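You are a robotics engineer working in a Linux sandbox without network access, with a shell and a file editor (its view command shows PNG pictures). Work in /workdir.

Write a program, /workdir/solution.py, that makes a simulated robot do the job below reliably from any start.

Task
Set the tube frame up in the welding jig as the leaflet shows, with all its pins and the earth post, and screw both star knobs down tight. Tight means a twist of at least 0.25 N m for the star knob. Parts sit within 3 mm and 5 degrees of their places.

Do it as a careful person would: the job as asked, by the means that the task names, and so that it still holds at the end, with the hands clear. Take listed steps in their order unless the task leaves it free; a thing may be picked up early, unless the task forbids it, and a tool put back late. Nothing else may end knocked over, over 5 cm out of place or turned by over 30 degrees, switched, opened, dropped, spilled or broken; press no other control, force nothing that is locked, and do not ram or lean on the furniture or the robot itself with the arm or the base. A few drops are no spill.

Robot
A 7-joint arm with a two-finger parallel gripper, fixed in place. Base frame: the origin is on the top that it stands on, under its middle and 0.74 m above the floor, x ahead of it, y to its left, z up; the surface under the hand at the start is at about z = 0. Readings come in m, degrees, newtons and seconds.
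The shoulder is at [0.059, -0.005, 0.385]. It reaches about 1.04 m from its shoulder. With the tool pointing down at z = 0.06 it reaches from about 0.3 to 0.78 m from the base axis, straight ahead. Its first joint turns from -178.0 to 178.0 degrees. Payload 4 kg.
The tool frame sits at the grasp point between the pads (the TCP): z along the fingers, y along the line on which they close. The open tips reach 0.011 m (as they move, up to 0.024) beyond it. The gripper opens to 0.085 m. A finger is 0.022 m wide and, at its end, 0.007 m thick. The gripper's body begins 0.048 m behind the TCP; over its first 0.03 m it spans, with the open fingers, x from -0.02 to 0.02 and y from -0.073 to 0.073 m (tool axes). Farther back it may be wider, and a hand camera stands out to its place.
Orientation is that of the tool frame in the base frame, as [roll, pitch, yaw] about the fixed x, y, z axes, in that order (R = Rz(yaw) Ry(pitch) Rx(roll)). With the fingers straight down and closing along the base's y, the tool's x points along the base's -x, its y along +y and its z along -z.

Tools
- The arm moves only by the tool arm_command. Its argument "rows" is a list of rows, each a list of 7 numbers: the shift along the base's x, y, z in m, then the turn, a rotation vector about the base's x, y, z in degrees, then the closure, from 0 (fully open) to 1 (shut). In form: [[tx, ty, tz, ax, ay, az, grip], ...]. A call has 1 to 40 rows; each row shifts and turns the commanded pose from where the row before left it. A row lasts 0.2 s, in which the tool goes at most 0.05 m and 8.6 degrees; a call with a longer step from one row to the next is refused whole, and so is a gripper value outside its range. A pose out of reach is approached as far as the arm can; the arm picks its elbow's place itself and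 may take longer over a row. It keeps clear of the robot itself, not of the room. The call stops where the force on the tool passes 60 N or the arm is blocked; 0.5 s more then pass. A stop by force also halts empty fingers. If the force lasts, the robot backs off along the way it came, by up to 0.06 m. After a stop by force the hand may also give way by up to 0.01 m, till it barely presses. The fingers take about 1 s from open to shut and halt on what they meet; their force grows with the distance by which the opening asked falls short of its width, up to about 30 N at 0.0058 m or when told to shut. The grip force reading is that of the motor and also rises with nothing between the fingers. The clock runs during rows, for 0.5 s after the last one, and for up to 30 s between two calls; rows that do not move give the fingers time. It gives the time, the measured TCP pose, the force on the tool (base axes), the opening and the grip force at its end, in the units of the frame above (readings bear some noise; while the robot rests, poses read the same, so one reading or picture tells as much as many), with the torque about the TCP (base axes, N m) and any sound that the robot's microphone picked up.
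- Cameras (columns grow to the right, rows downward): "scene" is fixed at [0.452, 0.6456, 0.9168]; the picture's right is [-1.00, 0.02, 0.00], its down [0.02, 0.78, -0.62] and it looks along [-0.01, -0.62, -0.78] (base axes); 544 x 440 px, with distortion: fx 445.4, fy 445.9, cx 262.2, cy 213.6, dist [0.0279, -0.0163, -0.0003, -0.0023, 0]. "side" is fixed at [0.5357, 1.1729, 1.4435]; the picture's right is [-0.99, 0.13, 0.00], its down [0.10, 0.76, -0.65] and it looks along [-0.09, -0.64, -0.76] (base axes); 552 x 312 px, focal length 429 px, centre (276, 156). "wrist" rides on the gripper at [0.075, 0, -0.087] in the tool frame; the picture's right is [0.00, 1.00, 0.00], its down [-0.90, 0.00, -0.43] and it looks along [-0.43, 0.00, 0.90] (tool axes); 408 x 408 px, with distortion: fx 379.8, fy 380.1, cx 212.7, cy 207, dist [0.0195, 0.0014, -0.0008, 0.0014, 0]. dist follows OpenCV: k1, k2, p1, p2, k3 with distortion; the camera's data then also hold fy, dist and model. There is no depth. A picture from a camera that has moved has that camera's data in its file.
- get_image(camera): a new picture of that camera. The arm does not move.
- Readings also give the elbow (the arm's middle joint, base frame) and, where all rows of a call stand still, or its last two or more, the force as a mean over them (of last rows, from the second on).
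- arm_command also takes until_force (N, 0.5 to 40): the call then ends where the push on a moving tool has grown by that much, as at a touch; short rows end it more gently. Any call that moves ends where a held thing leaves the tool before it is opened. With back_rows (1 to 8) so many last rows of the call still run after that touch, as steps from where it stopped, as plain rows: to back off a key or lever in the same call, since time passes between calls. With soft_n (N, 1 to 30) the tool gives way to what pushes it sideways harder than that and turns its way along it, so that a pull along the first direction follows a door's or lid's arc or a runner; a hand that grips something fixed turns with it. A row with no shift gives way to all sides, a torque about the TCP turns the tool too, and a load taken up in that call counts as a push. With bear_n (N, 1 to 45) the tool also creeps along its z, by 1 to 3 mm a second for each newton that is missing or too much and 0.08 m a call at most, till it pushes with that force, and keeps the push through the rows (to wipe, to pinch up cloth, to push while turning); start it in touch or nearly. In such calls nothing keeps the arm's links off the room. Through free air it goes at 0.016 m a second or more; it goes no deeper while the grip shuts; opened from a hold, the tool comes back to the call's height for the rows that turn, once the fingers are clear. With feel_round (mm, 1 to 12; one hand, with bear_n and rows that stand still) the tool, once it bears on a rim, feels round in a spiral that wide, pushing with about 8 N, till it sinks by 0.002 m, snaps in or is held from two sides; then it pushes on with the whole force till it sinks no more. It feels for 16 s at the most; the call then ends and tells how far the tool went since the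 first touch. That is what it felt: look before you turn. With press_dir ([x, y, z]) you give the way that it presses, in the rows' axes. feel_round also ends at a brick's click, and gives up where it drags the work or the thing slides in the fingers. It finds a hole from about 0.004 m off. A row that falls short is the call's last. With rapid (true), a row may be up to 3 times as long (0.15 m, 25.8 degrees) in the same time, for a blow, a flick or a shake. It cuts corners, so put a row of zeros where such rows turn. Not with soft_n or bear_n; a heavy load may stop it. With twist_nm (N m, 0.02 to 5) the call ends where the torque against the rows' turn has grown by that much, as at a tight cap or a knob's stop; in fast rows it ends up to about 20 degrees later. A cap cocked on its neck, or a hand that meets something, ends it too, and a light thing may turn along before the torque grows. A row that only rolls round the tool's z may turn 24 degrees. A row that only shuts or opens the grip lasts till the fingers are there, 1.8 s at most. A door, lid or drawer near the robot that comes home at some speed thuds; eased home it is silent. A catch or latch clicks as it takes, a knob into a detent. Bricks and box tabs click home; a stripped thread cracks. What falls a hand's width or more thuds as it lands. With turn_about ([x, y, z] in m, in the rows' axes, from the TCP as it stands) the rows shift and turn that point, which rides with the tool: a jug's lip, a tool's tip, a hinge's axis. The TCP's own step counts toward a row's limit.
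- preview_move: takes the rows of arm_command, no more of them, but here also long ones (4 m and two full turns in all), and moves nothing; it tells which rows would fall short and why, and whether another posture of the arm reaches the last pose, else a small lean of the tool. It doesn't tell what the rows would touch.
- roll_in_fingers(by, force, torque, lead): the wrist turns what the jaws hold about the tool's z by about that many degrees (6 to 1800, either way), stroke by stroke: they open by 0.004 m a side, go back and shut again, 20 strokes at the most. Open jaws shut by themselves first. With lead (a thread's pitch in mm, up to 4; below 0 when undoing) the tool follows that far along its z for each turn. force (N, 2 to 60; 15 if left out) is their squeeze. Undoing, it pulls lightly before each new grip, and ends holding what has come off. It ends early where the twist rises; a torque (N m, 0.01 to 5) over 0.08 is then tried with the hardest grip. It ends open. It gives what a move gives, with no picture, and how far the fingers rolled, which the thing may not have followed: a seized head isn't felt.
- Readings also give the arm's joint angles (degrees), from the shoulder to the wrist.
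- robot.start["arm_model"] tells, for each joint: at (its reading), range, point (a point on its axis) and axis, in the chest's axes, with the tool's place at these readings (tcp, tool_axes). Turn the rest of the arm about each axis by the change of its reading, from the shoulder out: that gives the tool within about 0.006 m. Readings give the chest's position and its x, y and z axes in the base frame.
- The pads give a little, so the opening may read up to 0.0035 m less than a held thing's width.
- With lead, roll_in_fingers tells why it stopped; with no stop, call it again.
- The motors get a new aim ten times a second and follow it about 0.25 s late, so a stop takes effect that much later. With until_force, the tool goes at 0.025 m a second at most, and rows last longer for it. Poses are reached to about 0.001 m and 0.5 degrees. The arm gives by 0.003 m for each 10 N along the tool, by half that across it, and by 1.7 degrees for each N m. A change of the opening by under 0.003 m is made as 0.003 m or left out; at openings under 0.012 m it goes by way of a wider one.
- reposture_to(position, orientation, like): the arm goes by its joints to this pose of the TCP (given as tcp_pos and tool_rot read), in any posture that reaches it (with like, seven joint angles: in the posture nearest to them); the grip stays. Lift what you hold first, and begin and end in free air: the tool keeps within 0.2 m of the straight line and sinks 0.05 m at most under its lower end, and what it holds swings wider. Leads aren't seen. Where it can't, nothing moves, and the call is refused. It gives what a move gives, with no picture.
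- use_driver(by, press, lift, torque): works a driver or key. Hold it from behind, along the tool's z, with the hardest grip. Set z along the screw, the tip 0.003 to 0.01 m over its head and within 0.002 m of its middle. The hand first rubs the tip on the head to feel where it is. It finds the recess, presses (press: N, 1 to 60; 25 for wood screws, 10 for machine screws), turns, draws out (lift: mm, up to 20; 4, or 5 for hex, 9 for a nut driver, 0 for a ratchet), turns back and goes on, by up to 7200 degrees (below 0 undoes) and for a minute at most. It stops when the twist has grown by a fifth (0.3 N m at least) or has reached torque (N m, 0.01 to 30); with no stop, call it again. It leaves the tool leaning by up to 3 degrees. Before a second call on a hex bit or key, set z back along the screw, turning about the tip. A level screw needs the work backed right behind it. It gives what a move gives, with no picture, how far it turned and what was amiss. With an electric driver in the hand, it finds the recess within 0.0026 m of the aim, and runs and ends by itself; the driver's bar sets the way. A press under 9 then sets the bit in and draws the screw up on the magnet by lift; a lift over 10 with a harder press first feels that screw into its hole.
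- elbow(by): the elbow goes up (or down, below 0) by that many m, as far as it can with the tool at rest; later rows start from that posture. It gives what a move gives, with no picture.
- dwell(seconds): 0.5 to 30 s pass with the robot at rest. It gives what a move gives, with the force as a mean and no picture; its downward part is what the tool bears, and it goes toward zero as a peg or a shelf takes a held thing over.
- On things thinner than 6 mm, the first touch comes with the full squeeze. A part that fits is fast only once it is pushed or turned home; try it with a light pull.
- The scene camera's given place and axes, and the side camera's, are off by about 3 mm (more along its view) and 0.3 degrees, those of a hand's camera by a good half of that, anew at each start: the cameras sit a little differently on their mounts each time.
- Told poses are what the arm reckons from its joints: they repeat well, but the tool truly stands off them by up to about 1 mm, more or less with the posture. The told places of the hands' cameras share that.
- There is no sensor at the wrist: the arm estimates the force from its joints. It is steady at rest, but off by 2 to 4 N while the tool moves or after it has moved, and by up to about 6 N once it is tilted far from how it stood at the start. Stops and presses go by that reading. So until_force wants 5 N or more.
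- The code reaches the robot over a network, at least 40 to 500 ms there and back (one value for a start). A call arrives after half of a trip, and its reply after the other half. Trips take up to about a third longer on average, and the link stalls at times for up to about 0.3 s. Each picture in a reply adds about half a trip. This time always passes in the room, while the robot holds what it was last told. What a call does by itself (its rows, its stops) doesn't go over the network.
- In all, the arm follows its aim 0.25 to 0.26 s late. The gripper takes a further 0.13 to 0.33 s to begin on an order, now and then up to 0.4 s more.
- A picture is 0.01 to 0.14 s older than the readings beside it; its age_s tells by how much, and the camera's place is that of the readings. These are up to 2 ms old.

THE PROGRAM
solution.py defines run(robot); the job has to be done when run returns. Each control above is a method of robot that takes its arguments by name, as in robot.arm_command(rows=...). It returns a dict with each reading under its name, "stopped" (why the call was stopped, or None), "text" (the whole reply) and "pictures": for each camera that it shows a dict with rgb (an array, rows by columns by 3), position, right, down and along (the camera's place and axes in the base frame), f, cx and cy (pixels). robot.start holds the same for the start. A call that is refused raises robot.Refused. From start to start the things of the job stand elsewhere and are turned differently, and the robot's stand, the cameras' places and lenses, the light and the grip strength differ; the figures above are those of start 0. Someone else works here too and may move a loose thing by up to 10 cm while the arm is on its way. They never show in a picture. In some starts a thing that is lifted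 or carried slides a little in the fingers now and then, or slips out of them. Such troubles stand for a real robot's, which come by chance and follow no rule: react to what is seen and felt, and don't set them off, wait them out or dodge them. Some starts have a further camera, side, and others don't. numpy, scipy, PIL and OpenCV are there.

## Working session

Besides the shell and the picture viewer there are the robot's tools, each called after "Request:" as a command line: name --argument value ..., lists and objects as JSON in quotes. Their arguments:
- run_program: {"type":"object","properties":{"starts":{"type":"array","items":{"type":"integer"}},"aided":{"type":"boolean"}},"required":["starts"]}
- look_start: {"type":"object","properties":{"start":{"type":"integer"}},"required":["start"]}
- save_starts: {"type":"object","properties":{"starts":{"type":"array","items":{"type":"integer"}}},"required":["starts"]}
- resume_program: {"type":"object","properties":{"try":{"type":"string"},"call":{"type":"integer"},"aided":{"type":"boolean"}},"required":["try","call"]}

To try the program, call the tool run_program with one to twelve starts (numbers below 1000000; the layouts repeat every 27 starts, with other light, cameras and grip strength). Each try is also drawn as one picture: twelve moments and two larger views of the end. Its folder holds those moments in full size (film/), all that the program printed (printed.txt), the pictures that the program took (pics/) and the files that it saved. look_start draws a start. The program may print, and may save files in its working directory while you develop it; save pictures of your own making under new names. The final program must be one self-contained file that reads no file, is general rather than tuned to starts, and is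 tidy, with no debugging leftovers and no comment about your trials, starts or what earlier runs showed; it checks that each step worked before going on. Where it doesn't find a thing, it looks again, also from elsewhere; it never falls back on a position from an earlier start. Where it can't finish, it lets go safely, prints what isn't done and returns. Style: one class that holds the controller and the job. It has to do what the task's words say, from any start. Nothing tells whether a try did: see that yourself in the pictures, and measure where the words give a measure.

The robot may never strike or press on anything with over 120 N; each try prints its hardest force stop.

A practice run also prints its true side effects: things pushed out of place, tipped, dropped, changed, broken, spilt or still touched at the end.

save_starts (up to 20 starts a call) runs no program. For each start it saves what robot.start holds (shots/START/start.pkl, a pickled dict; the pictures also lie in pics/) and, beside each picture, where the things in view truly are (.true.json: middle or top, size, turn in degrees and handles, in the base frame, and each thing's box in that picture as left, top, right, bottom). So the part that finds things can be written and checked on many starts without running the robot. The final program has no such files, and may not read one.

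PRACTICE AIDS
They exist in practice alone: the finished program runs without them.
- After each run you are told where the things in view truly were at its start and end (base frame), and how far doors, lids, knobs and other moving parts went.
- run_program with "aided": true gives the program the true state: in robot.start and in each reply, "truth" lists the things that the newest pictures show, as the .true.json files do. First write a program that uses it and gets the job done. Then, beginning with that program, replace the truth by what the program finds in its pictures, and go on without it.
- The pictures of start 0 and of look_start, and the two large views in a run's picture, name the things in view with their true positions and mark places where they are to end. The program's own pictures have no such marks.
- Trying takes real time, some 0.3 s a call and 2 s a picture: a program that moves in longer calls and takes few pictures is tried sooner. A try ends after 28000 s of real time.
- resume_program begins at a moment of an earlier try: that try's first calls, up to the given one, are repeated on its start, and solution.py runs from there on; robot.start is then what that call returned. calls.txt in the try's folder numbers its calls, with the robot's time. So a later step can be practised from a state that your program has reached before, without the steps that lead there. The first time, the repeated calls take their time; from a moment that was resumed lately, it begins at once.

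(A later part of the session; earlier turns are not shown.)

```bash
cd /workdir && cat src/c_move.py src/d_view.py src/e_fit.py
```

```text
    # ------------------------------------------------------------------ moving

    def note(self, reading):
        self.reading = reading
        self.tool = pose(reading["tcp_pos"], *reading["tool_rot"][::-1])
        self.gap = reading["finger_gap"]
        return reading

    def command(self, rows, **options):
        rows = [[float(value) for value in row] + [float(self.closure)] for row in rows]
        try:
            return self.note(self.robot.arm_command(rows=rows, **options))
        except self.robot.Refused as refusal:
            raise Setback(f"a move was refused: {refusal}") from None

    def line(self, goal, step=0.02, **options):
        """Moves straight to a pose. Tells whether it got there without a stop."""
        shift, turn = goal[:3, 3] - self.tool[:3, 3], turn_between(self.tool, goal)
        count = min(38, math.ceil(max(norm(shift) / step, norm(turn) / 5, 1)))
        reading = self.command([np.r_[shift, turn] / count] * count + [np.zeros(6)], **options)
        return not reading["stopped"] and norm(self.tool[:3, 3] - goal[:3, 3]) < 0.006

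    def feel_to(self, goal, force=8):
        """Moves slowly to a pose, ending at a touch. Tells whether it got there without one."""
        return self.line(goal, 0.005, until_force=force)

    def travel(self, goal):
        """Goes to a pose in free air, by the joints, round whatever stands in the way."""
        barred = []
        while len(barred) < 5:
            here = np.array(self.reading["joint angles"])
            stops = []
            for stop in self.route(goal, barred):
                count = math.ceil(max(np.abs(stop - here) / (60, 60, 60, 60, 90, 60, 360)))
                stops += list(np.linspace(here, stop, max(count, 1) + 1)[1:])
                here = stop
            for tool, stop in zip(list(self.forward(stops)[0][:-1]) + [goal], stops):
                if not self.repose(tool, stop):
                    barred.append(stop)
                    break
            else:
                return
        raise Setback("the arm found no way to the place")

    def repose(self, tool, joints):
        """One stretch of a way by the joints. Tells whether the robot took it."""
        angles = Rotation.from_matrix(tool[:3, :3]).as_euler("xyz", degrees=True)
        try:
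            self.note(self.robot.reposture_to(position=tool[:3, 3].tolist(),
                                              orientation=angles.tolist(), like=joints.tolist()))
        except self.robot.Refused:
            return False
        if self.reading["stopped"]:
            raise Setback(f"the arm was stopped: {self.reading['stopped']}")
        return True

    def set_gap(self, gap):
        self.closure = min(1.0, max(0.0, 1 - gap / FULL_GAP))
        self.command([np.zeros(6)])

    # ------------------------------------------------------------------ pictures

    def make_view(self, picture, on_hand):
        """A picture with its camera. A hand camera's view also keeps the tool's pose."""
        told = pose(picture["position"])
        axes = np.array([picture["right"], picture["down"], picture["along"]]).T
        told[:3, :3] = Rotation.from_matrix(axes).as_matrix()
        rgb = np.asarray(picture["rgb"], np.float32)
        view = Record(rgb=rgb, told=told, camera=told, tool=None, gap=self.gap, slopes=None, classes=None,
                      focal=np.array([picture["f"], picture.get("fy", picture["f"])]),
                      centre=np.array([picture["cx"], picture["cy"]]),
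                      dist=np.array(picture.get("dist", np.zeros(5)), float))
        if on_hand:
            view.tool = told @ invert(self.told_mount) if self.told_mount is not None else self.home_tool
            view.camera = told @ self.mount_error
        view.open = self.finger_mask(view)
        return view

    def snap(self, camera="wrist"):
        picture = self.robot.get_image(camera=camera)["pictures"][camera]
        return self.make_view(picture, camera == "wrist")

    @staticmethod
    def project(view, points, camera=None):
        """Pixels of points; those outside the lens's field land far off the picture."""
        local = carry(invert(view.camera if camera is None else camera), points)
        depth = np.maximum(local[..., 2], 1e-4)
        x, y = local[..., 0] / depth, local[..., 1] / depth
        k1, k2, p1, p2, k3 = view.dist
        r2 = np.minimum(x * x + y * y, 1.0)
        swell = 1 + r2 * (k1 + r2 * (k2 + r2 * k3))
        bent = np.stack([x * swell + 2 * p1 * x * y + p2 * (r2 + 2 * x * x),
                         y * swell + p1 * (r2 + 2 * y * y) + 2 * p2 * x * y], -1)
        return (bent * view.focal + view.centre).clip(-5000, 5000)

    @staticmethod
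    def cast(view, pixels, height):
        """Where the rays through pixels meet a level plane."""
        matrix = np.array([[view.focal[0], 0, view.centre[0]], [0, view.focal[1], view.centre[1]],
                           [0, 0, 1]])
        flat = cv2.undistortPoints(np.asarray(pixels, float).reshape(-1, 1, 2), matrix, view.dist)
        rays = np.c_[flat[:, 0], np.ones(len(flat))] @ view.camera[:3, :3].T
        eye = view.camera[:3, 3]
        return eye + rays * ((height - eye[2]) / np.minimum(rays[:, 2], -1e-6))[:, None]

    @staticmethod
    def sample(image, pixels, outside=0.0):
        """An image's values at pixels, given as rows x columns x 2."""
        pixels = pixels.astype(np.float32)
        return cv2.remap(image, pixels[..., 0], pixels[..., 1], cv2.INTER_LINEAR,
                         borderMode=cv2.BORDER_CONSTANT, borderValue=(outside,) * 4)

    @staticmethod
    def grid(frame, low, high, step, height):
        """A level grid of points, rows along a frame's y and columns along its x."""
        x, y = np.meshgrid(np.arange(low[0], high[0], step), np.arange(low[1], high[1], step))
        points = carry(frame, np.stack([x, y, np.zeros_like(x)], -1))
        points[..., 2] = height
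        return points

    def camera_at(self, target, distance, side, slant):
        """The tool pose whose camera looks at a target, slanted from above towards a bearing.

        The camera's bracket points towards that bearing too.
        """
        camera = pose(target, side, slant) @ pose((0, 0, distance), yaw=-90, roll=180)
        return camera @ invert(self.told_mount)

    @staticmethod
    def hidden(points, eye, solids):
        """Which points a solid hides from an eye."""
        shut = np.zeros(len(points), bool)
        for solid in solids:
            at_eye = (solid[:, :3] @ eye + solid[:, 3])[:, None]
            at_point = solid[:, :3] @ points.T + solid[:, 3:]
            if ((at_eye > 0) & (at_point > 0)).any(0).all():
                continue
            change = at_eye - at_point
            crossing = at_eye / np.where(np.abs(change) < 1e-12, 1e-12, change)
            enters = np.where(change > -1e-12, crossing, 0).max(0).clip(0, None)
            leaves = np.where(change > -1e-12, 1, crossing).min(0).clip(None, 1)
            shut |= enters < leaves
        return shut

    def finger_boxes(self, gap):
        """The two fingers as boxes in the tool frame, each by its lowest and highest corner."""
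        boxes = np.array([((-11, 0, -38), (11, 7.5, 0)), ((-8, 0, -38), (8, 14, -6)),
                          ((-15, 0, -52), (15, 32, -38)), ((-20, -12, -70), (20, 32, -52))])
        boxes = boxes * MM + (0, gap / 2, self.tip_reach(gap))
        return np.sort(np.vstack([boxes, boxes * (1, -1, 1)]), 1)

    def finger_solids(self, view):
        return [self.box(low, high, view.tool) for low, high in self.finger_boxes(view.gap)]

    def finger_mask(self, view):
        """1 where a picture shows the room, 0 where it shows the robot's fingers."""
        mask = np.ones(view.rgb.shape[:2], np.uint8)
        if view.tool is None:
            return mask
        for box in self.finger_boxes(view.gap):
            pixels = self.project(view, carry(view.tool, list(itertools.product(*box.T))))
            cv2.fillConvexPoly(mask, cv2.convexHull(np.round(pixels).astype(np.int32)), 0)
        return cv2.erode(mask, np.ones((9, 9) if self.calibrated else (19, 19)))

    def in_sight(self, view, points, solids=(), masked=True):
        """Which points a view shows."""
        shape, points = points.shape[:-1], points.reshape(-1, 3)
        pixels = np.round(self.project(view, points)).astype(int)
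        seen = ((pixels > 2) & (pixels < np.array(view.open.shape[::-1]) - 3)).all(1)
        if masked:
            seen[seen] = view.open[pixels[seen, 1], pixels[seen, 0]] > 0
        if seen.any():
            seen[seen] = ~self.hidden(points[seen], view.camera[:3, 3], solids)
        return seen.reshape(shape)

    def foresee(self, tool):
        """The view that the open hand would have at a tool pose, without its picture."""
        return Record(**{**vars(self.first_view), "tool": tool, "camera": tool @ self.told_mount})

    def vantages(self, target, distance, slants=(0, 12, -12, 25, -25), without=(), unlike=()):
        """Tool poses for a look at a target, the handiest first; not from directions used before."""
        options = list(itertools.product(range(0, 360, 20), slants))
        tools = np.array([self.camera_at(target, distance, *option) for option in options])
        fine = self.in_reach(tools)
        if fine.any():
            fine[fine] = self.clearance(tools[fine], self.moving_balls(), self.obstacles()) > 0.022
        solids = self.obstacles(without, False)
        round_it = target + 0.012 * np.array([heading(angle) for angle in range(0, 360, 60)])
        found = []
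        for tool, (_, slant) in zip(tools[fine], np.array(options)[fine]):
            eye = (tool @ self.told_mount)[:3, 3]
            _, costs = self.easiest(tool, self.reading["joint angles"])
            if len(costs):
                cost = costs[0] + 0.12 * abs(slant - slants[0]) + 8 * self.hidden(round_it, eye, solids).mean()
                for other in unlike:
                    apart = math.degrees(norm(unit(eye - target) - unit(other.camera[:3, 3] - target)))
                    cost += 0.3 * max(0, 25 - apart)
                found.append((cost, tool))
        return [tool for _, tool in sorted(found, key=lambda entry: entry[0])]

    def look_from(self, tools):
        """A picture from the first of these tool poses that the arm gets to."""
        for tool in tools[:4]:
            try:
                self.travel(tool)
            except Setback:
                continue
            return self.snap()
        raise Setback("found no place to look from")

    # ------------------------------------------------------------------ the jig and the table

    def spot_jig(self, views):
        """The jig's rough pose from the pattern of its yellow rings, or None."""
        step = 0.002
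        points = self.grid(np.eye(4), (-0.4, -0.9), (0.9, 0.9), step, JIG_SIZE[2])
        flats = [self.sample(view.rgb, self.project(view, points)) for view in views]
        radius = np.hypot(*np.mgrid[-13:14, -13:14]) * step

        def ringed(image):
            ring, round_it, hole = [cv2.filter2D(image, -1, (mask / mask.sum()).astype(np.float32))
                                    for mask in ((radius > 0.0105) & (radius < 0.0165),
                                                 (radius > 0.02) & (radius < 0.025), radius < 0.007)]
            return ring - np.maximum(round_it, hole)

        yellow = np.max([ringed(flat[..., :2].mean(-1) - flat[..., 2]) for flat in flats], 0)
        red = np.max([ringed(flat[..., 0] - flat[..., 1]) for flat in flats], 0)
        peaks = (yellow == cv2.dilate(yellow, np.ones((15, 15)))) & (yellow > 12)
        rings = points[peaks][np.argsort(-yellow[peaks])[:12]]
        pattern = np.c_[np.vstack([OUTER_PINS, INNER_PINS]), np.zeros(8)]
        best, best_score = None, 5.0
        for (a, b), (c, d) in itertools.product(itertools.permutations(rings, 2),
                                                itertools.combinations(pattern, 2)):
            if abs(norm(b - a) - norm(d - c)) > 0.008 or norm(d - c) < 0.19:
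                continue
            jig = pose((a + b) / 2, bearing(b - a) - bearing(d - c)) @ pose(-(c + d) / 2)
            misses = norm(carry(jig, pattern)[:, None] - rings).min(1)
            cell = (carry(jig, [*EARTH_HOLE, 0]) - points[0, 0])[:2] / step
            redness = self.sample(red, cell[None, None])[0, 0]
            score = np.exp(-(misses / 0.006) ** 2).sum() + min(redness, 50) / 100
            if redness > 8 and score > best_score:
                best, best_score = jig, score
        return best

    def find_table(self, views):
        """The table top as a solid: the wood round the jig, squared to the jig."""
        step, low = 0.005, np.array([-1.1, -0.9])
        points = self.grid(self.jig.pose, low, -low, step, 0.0)
        wood = np.zeros(points.shape[:2], np.uint8)
        for view in views:
            red, green, blue = np.moveaxis(self.sample(view.rgb, self.project(view, points)), -1, 0)
            wood |= (red > green) & (green > 1.17 * blue) & (red > 1.4 * blue + 5)
        wood = cv2.morphologyEx(wood, cv2.MORPH_OPEN, np.ones((5, 5)))
        _, labels, stats, _ = cv2.connectedComponentsWithStats(cv2.dilate(wood, np.ones((13, 13))))
        rows, columns = np.nonzero(wood & (labels == 1 + np.argmax(stats[1:, cv2.CC_STAT_AREA])))
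        first, last = np.percentile(np.c_[columns, rows], (0.3, 99.7), axis=0) * step + low
        return self.box((*first, -1), (*last, 2), self.jig.pose)

    def on_table(self, points, margin=0.0):
        return (points @ self.table[2:6, :3].T + self.table[2:6, 3]).max(-1) < -margin

    def survey_poses(self, known=(), distance=0.46, slants=(0, 12, -12, 25, -25)):
        """Tool poses from which the hand camera sees what the known views leave of the table."""
        step = 0.02
        cells = self.grid(self.jig.pose, (-1.1, -0.9), (1.1, 0.9), step, 0.025)
        solids = self.furniture()
        wanted = self.on_table(cells, 0.02) & (norm(cells - self.shoulder * (1, 1, 0)) < 1.0)
        covers = self.distance(cells.reshape(1, -1, 3) + UP * 0.01, np.zeros(cells.size // 3), solids)
        wanted &= covers.reshape(wanted.shape) > 0.005

        def strike(view):
            rays = unit(view.camera[:3, 3] - cells)
            wanted[self.in_sight(view, cells, solids) & (rays[..., 2] > 0.8)] = False

        for view in known:
            strike(view)
        found = []
        disc = cv2.getStructuringElement(cv2.MORPH_ELLIPSE, (19, 19)).astype(np.float32)
        for _ in range(24):
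            gain = cv2.filter2D(wanted.astype(np.float32), -1, disc, borderType=cv2.BORDER_CONSTANT)
            if gain.max() < 9:
                break
            near = wanted & (norm(cells - cells.reshape(-1, 3)[np.argmax(gain)]) < 0.19)
            tools = self.vantages(cells[near].mean(0), distance, slants, self.things)
            before = wanted.sum()
            if tools:
                strike(self.foresee(tools[0]))
            if before - wanted.sum() >= 6:
                found.append(tools[:4])
            else:
                wanted &= ~near
        return sorted(found, key=lambda tools: bearing(tools[0][:3, 3] - self.shoulder))


    # ------------------------------------------------------------------ fitting shapes to pictures

    def contours(self, kind, eye):
        """Points and tangents of the edges that a thing shows to an eye, in its own frame."""
        def loop(points):
            return np.c_[points, unit(np.roll(points, -1, 0) - np.roll(points, 1, 0))]

        def circle(radius, z, centre=(0, 0), spacing=1.5 * MM):
            angles = np.linspace(0, 2 * np.pi, max(16, int(2 * np.pi * radius / spacing)), False)
            return loop(np.c_[np.cos(angles), np.sin(angles), 0 * angles] * radius + (*centre, z))

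        def stretch(a, b, spacing=1.5 * MM):
            count = min(40, int(norm(np.subtract(b, a)) / spacing))
            points = np.linspace(a, b, count + 2)[1:-1]
            return np.c_[points, np.tile(unit(np.subtract(b, a)), (count, 1))]

        def ring_of(corners):
            return [stretch(a, b) for a, b in zip(corners, np.roll(corners, -1, 0))]

        body = self.solids(kind, np.eye(4), min)
        if kind == "jig":
            edges = [circle(HOLE_RADIUS, 0, hole, 3 * MM) for hole in HOLES]
            edges += [circle(radius, 0, hole, 3 * MM) for radius in RING_RADII
                      for hole in np.vstack([OUTER_PINS, INNER_PINS, EARTH_HOLE])]
        elif kind == "knob":
            angles = np.linspace(0, 2 * np.pi, 84, False)
            radii = STAR_RADIUS - STAR_DEPTH * (1 - np.cos(angles * LOBES)) / 2
            star = np.c_[np.cos(angles), np.sin(angles), 0 * angles] * radii[:, None]
            (_, low), (_, high) = PROFILES[kind][-2:]
            edges = [loop(star + UP * low), loop(star + UP * high), circle(BORE_RADIUS, high, spacing=MM)]
            body = [self.drum(STAR_RADIUS - STAR_DEPTH / 2, low, high)]
        elif kind in PROFILES:
            edges = [circle(radius, z) for radius, z in PROFILES[kind]]
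            for (radius, low), (other, high) in itertools.pairwise(PROFILES[kind]):
                if radius == other and norm(eye[:2]) > 0.3 * abs(eye[2] - high) + radius:
                    for side in (-1, 1):
                        foot = radius * heading(bearing(eye) + side * math.degrees(math.acos(radius / norm(eye[:2]))))
                        edges.append(stretch(foot + UP * low, foot + UP * high))
        elif kind == "leaflet":
            edges = ring_of(np.c_[np.array([-1, 1, 1, -1]) * EASEL_WIDTH / 2, EASEL[[5, 5, 4, 4]]])
            body = []
        else:
            height = BLOCKS[kind][2]
            corners = np.c_[self.outline(kind), np.zeros(4)]
            edges = ring_of(corners + UP * height)
            holes = {"bar": [(0, 0)], "rack": RACK_HOLES}.get(kind, [])
            edges += [circle(BORE_RADIUS if kind == "bar" else HOLE_RADIUS, height, hole, MM) for hole in holes]
        edges = np.vstack(edges)
        edges = edges[~self.hidden(edges[:, :3], eye, [solid + (0, 0, 0, 0.5 * MM) for solid in body])]
        return edges[:, :3], edges[:, 3:]

    def shown_edges(self, view, kind, frame, solids=(), held=False):
        """A thing's edge points that a view shows, in its own frame, and their normals in the picture."""
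        points, tangents = self.contours(kind, carry(invert(frame), view.camera[:3, 3]))
        if held:
            seen = self.in_sight(view, carry(frame, points), self.finger_solids(view), masked=False)
        else:
            seen = self.in_sight(view, carry(frame, points), solids)
        points, tangents = points[seen], tangents[seen]
        along = unit(self.project(view, carry(frame, points + 1e-4 * tangents))
                     - self.project(view, carry(frame, points)))
        return points, along[:, ::-1] * (1, -1)

    def edge_strength(self, view, pixels, normals):
        """How strongly the colour changes across edges, at pixels given as edges x trials x 2."""
        if view.slopes is None:
            smooth = cv2.GaussianBlur(view.rgb, (0, 0), 0.7)
            view.slopes = [cv2.Scharr(smooth, -1, *way, scale=1 / 32) for way in ((1, 0), (0, 1))]
        by_x, by_y = [self.sample(slope, pixels) for slope in view.slopes]
        x, y = normals.T[:, :, None, None]
        return (norm(by_x * x + by_y * y) - 0.7 * norm(by_y * x - by_x * y)).clip(0, None)

    def likeness(self, kind, frames, views, solids=(), held=False):
        """For poses near the middle one, the share of a thing's edges that the views bear out."""
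        frames = np.asarray(frames).reshape(-1, 4, 4)
        total, count = np.zeros(len(frames)), 0
        for view in views:
            points, normals = self.shown_edges(view, kind, frames[len(frames) // 2], solids, held)
            if len(points):
                moved = np.einsum("fij,pj->pfi", frames[:, :3, :3], points) + frames[:, :3, 3]
                strength = self.edge_strength(view, self.project(view, moved), normals)
                total += (strength / (strength + 8)).sum(0)
                count += len(points)
        return total / (count + 10)

    def edge_equations(self, view, kind, frame, reach, solids=(), held=False):
        """Normal equations for the twist that lays a thing's edges on those in a picture."""
        points, normals = self.shown_edges(view, kind, frame, solids, held)
        if len(points) < 8:
            return np.zeros((6, 6)), np.zeros(6)
        pixels = self.project(view, carry(frame, points))
        offsets = np.arange(-2 * reach - 1, 2 * reach + 1.01, 0.5)
        trials = pixels[:, None] + offsets[:, None] * normals[:, None]
        strength = self.edge_strength(view, trials, normals)
        strength = cv2.GaussianBlur(strength, (5, 1), 1.0)
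        left, middle, right = strength[:, :-2], strength[:, 1:-1], strength[:, 2:]
        merit = (middle >= left) * (middle > right) * middle / (middle + 12)
        rows, best = np.arange(len(points)), np.argmax(merit * np.exp(-(offsets[1:-1] / reach) ** 2 / 2), 1)
        left, middle, right = left[rows, best], middle[rows, best], right[rows, best]
        misses = offsets[best + 1] + 0.25 * (right - left) / np.maximum(2 * middle - left - right, 1e-3)
        weights = (merit[rows, best] > 0) * middle ** 2 / (middle ** 2 + 36) / (1 + (misses / (0.6 * reach)) ** 2) ** 2
        misses = np.where(weights > 0, misses, 0)
        slopes = np.array([((self.project(view, carry(frame @ twisted(step), points)) - pixels) * normals).sum(1)
                           for step in np.eye(6) * 1e-5]) * 1e5
        return (slopes * weights) @ slopes.T, (slopes * weights) @ misses

    def fit(self, kind, frame, views, loose, solids=(), held=False, reaches=(3, 2, 1.5, 1, 1)):
        """The pose near a given one, within a leeway, that fits the views best."""
        start = frame
        for reach in reaches:
            matrix, vector = loose, -loose @ twist_of(invert(start) @ frame)
            for view in views:
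                more = self.edge_equations(view, kind, frame, reach, solids, held)
                matrix, vector = matrix + more[0], vector + more[1]
            frame = frame @ twisted(np.linalg.solve(matrix, vector))
        return frame

    def best_shift(self, kind, frame, views, span, step, solids=(), held=False):
        """The level shift of a pose, up to a span, at which the views bear out most edges."""
        steps = np.arange(-round(span / step), round(span / step) + 1) * step
        frames = [shifted(frame, (x, y, 0)) for x in steps for y in steps]
        return frames[int(np.argmax(self.likeness(kind, frames, views, solids, held)))]

    def calibrate(self, views):
        """Finds the jig's pose and how the hand camera sits on its mount, from views of the holes."""
        for _ in range(3):
            matrix = block_diag(leeway(20, 20, 5, 0, 0, 5), leeway(2, 2, 2, 0.3, 0.3, 0.3))
            vector = -matrix @ np.r_[np.zeros(6), twist_of(self.mount_error)]
            for view in views:
                if len(self.shown_edges(view, "jig", self.jig.pose)[0]) < 200:
                    continue
                seen = self.best_shift("jig", self.jig.pose, [view], 0.008, 0.001)
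                seen = self.fit("jig", seen, [view], leeway(5, 5, 5, 1, 1, 1), reaches=(2, 1.5, 1, 1))
                sureness = self.edge_equations(view, "jig", seen, 1)[0] + np.eye(6)
                arm = leeway(0.4, 0.4, 0.4, 0.05, 0.05, 0.05, invert(self.jig.pose) @ view.tool)
                spread = np.linalg.inv(sureness) + np.linalg.inv(arm)
                effect = np.c_[np.eye(6), -adjoint(invert(self.jig.pose) @ view.camera)]
                weighed = effect.T @ np.linalg.inv(spread)
                matrix += weighed @ effect
                vector += weighed @ twist_of(invert(self.jig.pose) @ seen)
            change = np.linalg.solve(matrix, vector)
            self.jig.pose = self.jig.pose @ twisted(change[:6])
            self.mount_error = self.mount_error @ twisted(change[6:])
            for view in views:
                view.camera = view.told @ self.mount_error
        self.level = self.jig.pose[2, 3] - JIG_SIZE[2]
        self.calibrated = True
        for view in views:
            view.open = self.finger_mask(view)
```

```bash
cd /workdir && cat src/f_find.py
```

```text
    # ------------------------------------------------------------------ finding things

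    @staticmethod
    def tints(view):
        """For each pixel: log ratios of blue to red and of green to red, and the red itself."""
        red, green, blue = np.moveaxis(cv2.GaussianBlur(view.rgb, (0, 0), 0.6) + 8, -1, 0)
        return np.stack([np.log(blue / red), np.log(green / red), red], -1)

    def table_pixels(self, view, solids):
        """Which pixels of a view show the table's plane, with no finger or solid before it."""
        height, width = view.open.shape
        pixels = np.stack(np.meshgrid(np.arange(0.5, width, 2), np.arange(0.5, height, 2)), -1)
        points = self.cast(view, pixels, self.level + 0.001)
        bare = self.on_table(points) & ~self.hidden(points, view.camera[:3, 3], solids)
        bare = cv2.resize(bare.reshape(pixels.shape[:2]).astype(np.uint8), (width, height))
        return (cv2.erode(bare, np.ones((3, 3))) & view.open).astype(np.float32)

    def learn_wood(self, views):
        solids = self.obstacles()
        tints = np.vstack([self.tints(view)[self.table_pixels(view, solids) > 0] for view in views])
        self.wood = np.median(tints[tints[:, 0] < np.percentile(tints[:, 0], 80)], 0)

    def classify(self, view):
        """For each pixel, from 0 to 1: how far it is neutral, blue, copper, and anything but wood."""
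        if view.classes is None:
            cool, green, red = np.moveaxis(self.tints(view) - self.wood * (1, 1, 0), -1, 0)
            wood = (np.abs(cool) < 0.15) & (view.open > 0)
            shade = red / (np.median(red[wood]) if wood.mean() > 0.03 else self.wood[2])

            def ramp(values, zero, one):
                return ((values - zero) / (one - zero)).clip(0, 1)

            blue, copper = ramp(cool, 0.85, 1.15), ramp(-green, 0.13, 0.25)
            neutral = np.maximum(ramp(cool, 0.13, 0.33), ramp(shade, 0.4, 0.3)) * (1 - blue)
            view.classes = np.float32([neutral, blue, copper, np.max([neutral, blue, copper], 0)])
        return view.classes

    def section(self, views, masks, points, colour):
        """The views' evidence for a colour at points in space, from -1 (against) to 1."""
        total, weights = 0, 0
        for view, mask in zip(views, masks):
            pixels, rays = self.project(view, points), view.camera[:3, 3] - points
            weight = self.sample(mask, pixels) * unit(rays)[..., 2] ** 8 * (0.4 / norm(rays)) ** 2
            total = total + weight * (2 * self.sample(self.classify(view)[colour], pixels) - 1)
            weights = weights + weight
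        return ((total - 0.003) / (weights + 0.01)).astype(np.float32)

    def resting(self, kind, attitude):
        """A thing's pose in a level frame on the surface under its middle."""
        if kind not in ATTITUDES:
            return np.eye(4)
        pitch, (girth, height) = ATTITUDES[kind][attitude][0], PROFILES[kind].max(0)
        return pose((0, 0, girth if attitude == "lying" else height / 2), pitch=pitch) @ pose((0, 0, -height / 2))

    def template(self, kind, attitude, yaw, step):
        """A kernel that is positive on what shows of a thing from above and negative round it."""
        if kind in ATTITUDES:
            half = np.array(ATTITUDES[kind][attitude][2:]) * MM
        else:
            half = BLOCKS[kind][:2] / 2 if kind in BLOCKS else np.array([EASEL_WIDTH, EASEL[1, 0]]) / 2
        cells = math.ceil((norm(half) + 6 * step) / step)
        points = np.stack(np.meshgrid(*[np.arange(-cells, cells + 1) * step] * 2), -1)
        x, y = np.moveaxis(points @ pose(yaw=yaw)[:2, :2], -1, 0)
        beside, beyond = np.abs(y) - half[1], np.abs(x) - half[0]
        if kind == "rack":
            beside = beyond = norm(np.stack([x, y], -1)[:, :, None] - RACK_HOLES).min(-1) - HOLE_RADIUS + step
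        elif kind in MITRED:
            beyond = (beyond + half[1] - y) / math.sqrt(2)
        elif half[0] == half[1]:
            beside = beyond = np.hypot(x, y) - half[0]
        outside = np.maximum(beside, beyond)
        band = (outside > 1.5 * step) & (outside < 5 * step)
        inside, ends = outside < 0, band & (beside < 0)
        rim = band / band.sum()
        if ends.any():
            rim = (rim + ends / ends.sum()) / 2
        return ((inside / inside.sum() - rim) / 2).astype(np.float32)

    def sightings(self, kind, views, masks, centre, span, count):
        """Likely poses of a kind of thing on the table near a place, with scores, the best first."""
        step = 0.005 if kind == "leaflet" else 0.002
        colour = {"bar": BLUE, "post": COPPER, "rack": FOREIGN, "leaflet": FOREIGN}.get(kind, NEUTRAL)
        found = []
        for attitude in ATTITUDES.get(kind, ["upright"]):
            if kind in ATTITUDES:
                height, turns = ATTITUDES[kind][attitude][1] * MM, range(0, 180 if attitude == "lying" else 1, 15)
            else:
                height, turns = BLOCKS.get(kind, EASEL[0])[-1], range(0, 360 if kind in MITRED else 180, 3)
            points = self.grid(centre, -np.array(span), span, step, self.level + height)
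            evidence = self.section(views, masks, points, colour)
            best, best_turn = np.full(evidence.shape, -9, np.float32), np.zeros(evidence.shape)
            for turn in turns:
                score = cv2.filter2D(evidence, -1, self.template(kind, attitude, turn, step),
                                     borderType=cv2.BORDER_CONSTANT)
                best_turn[score > best] = turn
                best = np.maximum(best, score)
            peaks = (best == cv2.dilate(best, np.ones((11, 11)))) & (best > 0.3)
            for index in np.argsort(-best[peaks])[:count]:
                place = points[peaks][index] - UP * height
                base = pose(place, bearing(centre[:, 0]) + best_turn[peaks][index])
                found.append(self.settle(kind, attitude, base, views))
                found[-1].score += best[peaks][index]
        return sorted(found, key=lambda sighting: -sighting.score)

    def settle(self, kind, attitude, base, views):
        """Fits a thing that rests on a level frame to the views that show it."""
        solids = self.furniture()
        turns = [0]
        if kind == "leaflet":
            away = (base[:3, 3] - self.jig.pose[:3, 3]) @ base[:3, 1] > 0
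            base = base @ pose(yaw=0 if away else 180) @ pose((0, -EASEL[1, 0] / 2))
            solids = self.stand()
        elif attitude == "lying":
            turns = [0, 180]
        elif kind == "knob":
            turns = np.arange(4) * 90 / LOBES
        views = [view for view in views if self.in_sight(view, carry(base, self.skin(kind)), solids).any()]
        rest = self.resting(kind, attitude)
        loose = leeway(5, 5, 0, 0, 0, 8, invert(rest))
        span = 0.03 if kind == "leaflet" else 0.006
        best = None
        for turn in turns:
            frame = self.best_shift(kind, base @ pose(yaw=turn) @ rest, views, span, span / 5, solids)
            frame = self.fit(kind, frame, views, loose, solids)
            edges = self.likeness(kind, frame, views, solids)[0]
            if best is None or edges > best.score:
                best = new_thing(kind, frame, attitude, 0.01 if kind == "leaflet" else 0.0015, edges)
        return best

    def overlap(self, thing, other):
        """Whether two things would take up the same room."""
        if norm(thing.pose[:3, 3] - other.pose[:3, 3]) > 0.4:
            return False
        for a, b in ((thing, other), (other, thing)):
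            skin = self.skin(a.kind)
            core = carry(a.pose, np.vstack([skin, (skin + skin.mean(0)) / 2]))
            if self.distance(core[None], np.zeros(len(core)), self.solids(b.kind, b.pose), False).min() < -0.003:
                return True
        return False

    def seat_in_rack(self, thing, views):
        """Refits a pin or post that was seen over one of the rack's holes as standing in it."""
        for rack in [other for other in self.things if other.kind == "rack"]:
            holes = carry(rack.pose, np.c_[RACK_HOLES, np.full(len(RACK_HOLES), BLOCKS["rack"][2] - SHANK)])
            apart = norm((holes - thing.pose[:3, 3])[:, :2])
            if thing.kind in ("pin", "post") and thing.attitude != "lying" and apart.min() < 0.008:
                blob = thing.score - self.likeness(thing.kind, thing.pose, views, self.furniture())[0]
                seated = self.settle(thing.kind, "upright", pose(holes[np.argmin(apart)]), views)
                seated.score, seated.racked = seated.score + blob, True
                return seated
        return thing

    def take_stock(self, views, wanted, near=None, within=None):
        """Finds up to so many things of each kind on the table, apart from those already known."""
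        if near is None:
            centre, span = self.jig.pose, np.abs(self.table[[3, 4], 3] + self.table[[3, 4], :3] @ self.jig.pose[:3, 3]) + 0.06
        else:
            centre, span = pose(near), np.full(2, within)
        masks = [self.table_pixels(view, self.furniture()) for view in views]
        found = [self.seat_in_rack(sighting, views) for kind, count in wanted.items()
                 for sighting in self.sightings(kind, views, masks, centre, span, count + 3)]
        taken = []
        for thing in sorted(found, key=lambda sighting: -sighting.score):
            others = [other for other in self.things + taken if not (thing.racked and other.kind == "rack")]
            room_for_more = sum(other.kind == thing.kind for other in taken) < wanted[thing.kind]
            sure = thing.score > (0.95 if thing.kind in ("pin", "knob", "long", "short", "cross") else 0.75)
            if sure and room_for_more and not any(self.overlap(thing, other) for other in others):
                taken.append(thing)
        return taken

    def look_round(self, poses):
        views = []
        for tools in poses:
            try:
                views.append(self.look_from(tools))
            except Setback:
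                continue
        return views

    def find_jig(self):
        """Looks for the jig in front of the robot, then to either side."""
        views = []
        for side in (0, 35, -35, 70, -70):
            target = self.shoulder * (1, 1, 0) + heading(side) * 0.3
            views += self.look_round([[self.camera_at(target, 0.48, side, 12)]])
            found = self.spot_jig(views) if views else None
            if found is not None:
                self.jig = new_thing("jig", found)
                return views
        raise Setback("the jig was not found")

    def survey(self):
        """Finds the jig, the table, the leaflet, the rack and the parts."""
        views = self.find_jig()
        scene = self.make_view(self.robot.start["pictures"]["scene"], False)
        self.table = self.find_table([scene] + views)
        behind = new_thing("unseen", shifted(self.jig.pose, -UP * JIG_SIZE[2]))
        self.things = [self.jig, behind]
        views += self.look_round(self.survey_poses(views))
        self.things = [self.jig]
        self.calibrate(views)
        self.learn_wood(views)
        self.things += self.take_stock(views, {"leaflet": 1}) or [behind]
        middle = self.jig.pose[:3, 3]
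        out = bearing(middle - self.shoulder)
        slanted = self.look_round([[self.camera_at(middle + heading(out) * 0.04, 0.26, out + side + more, 27)
                                    for more in (0, -side / 4)] for side in (110, 0, -110)])
        views += slanted
        self.calibrate(views)
        self.things += self.take_stock(views, {"rack": 1})
        self.things += self.take_stock(views, PARTS)
        return views

    def relocate(self, thing, view, within):
        """Updates a part from a view that should show it near its known place. Tells whether it did."""
        known, base = self.things, self.base_of(thing)
        self.things = [other for other in known if other is not thing]
        found = self.take_stock([view], {thing.kind: 1}, base[:3, 3], within + norm(self.skin(thing.kind)).max())
        self.things = known
        unmoved = self.settle(thing.kind, thing.attitude, base, [view])
        unmoved.racked = thing.racked
        if unmoved.score > 0.42:
            unmoved.score += 0.7
            found.append(unmoved)
        if found:
            vars(thing).update(vars(max(found, key=lambda sighting: sighting.score)))
        return bool(found)
```

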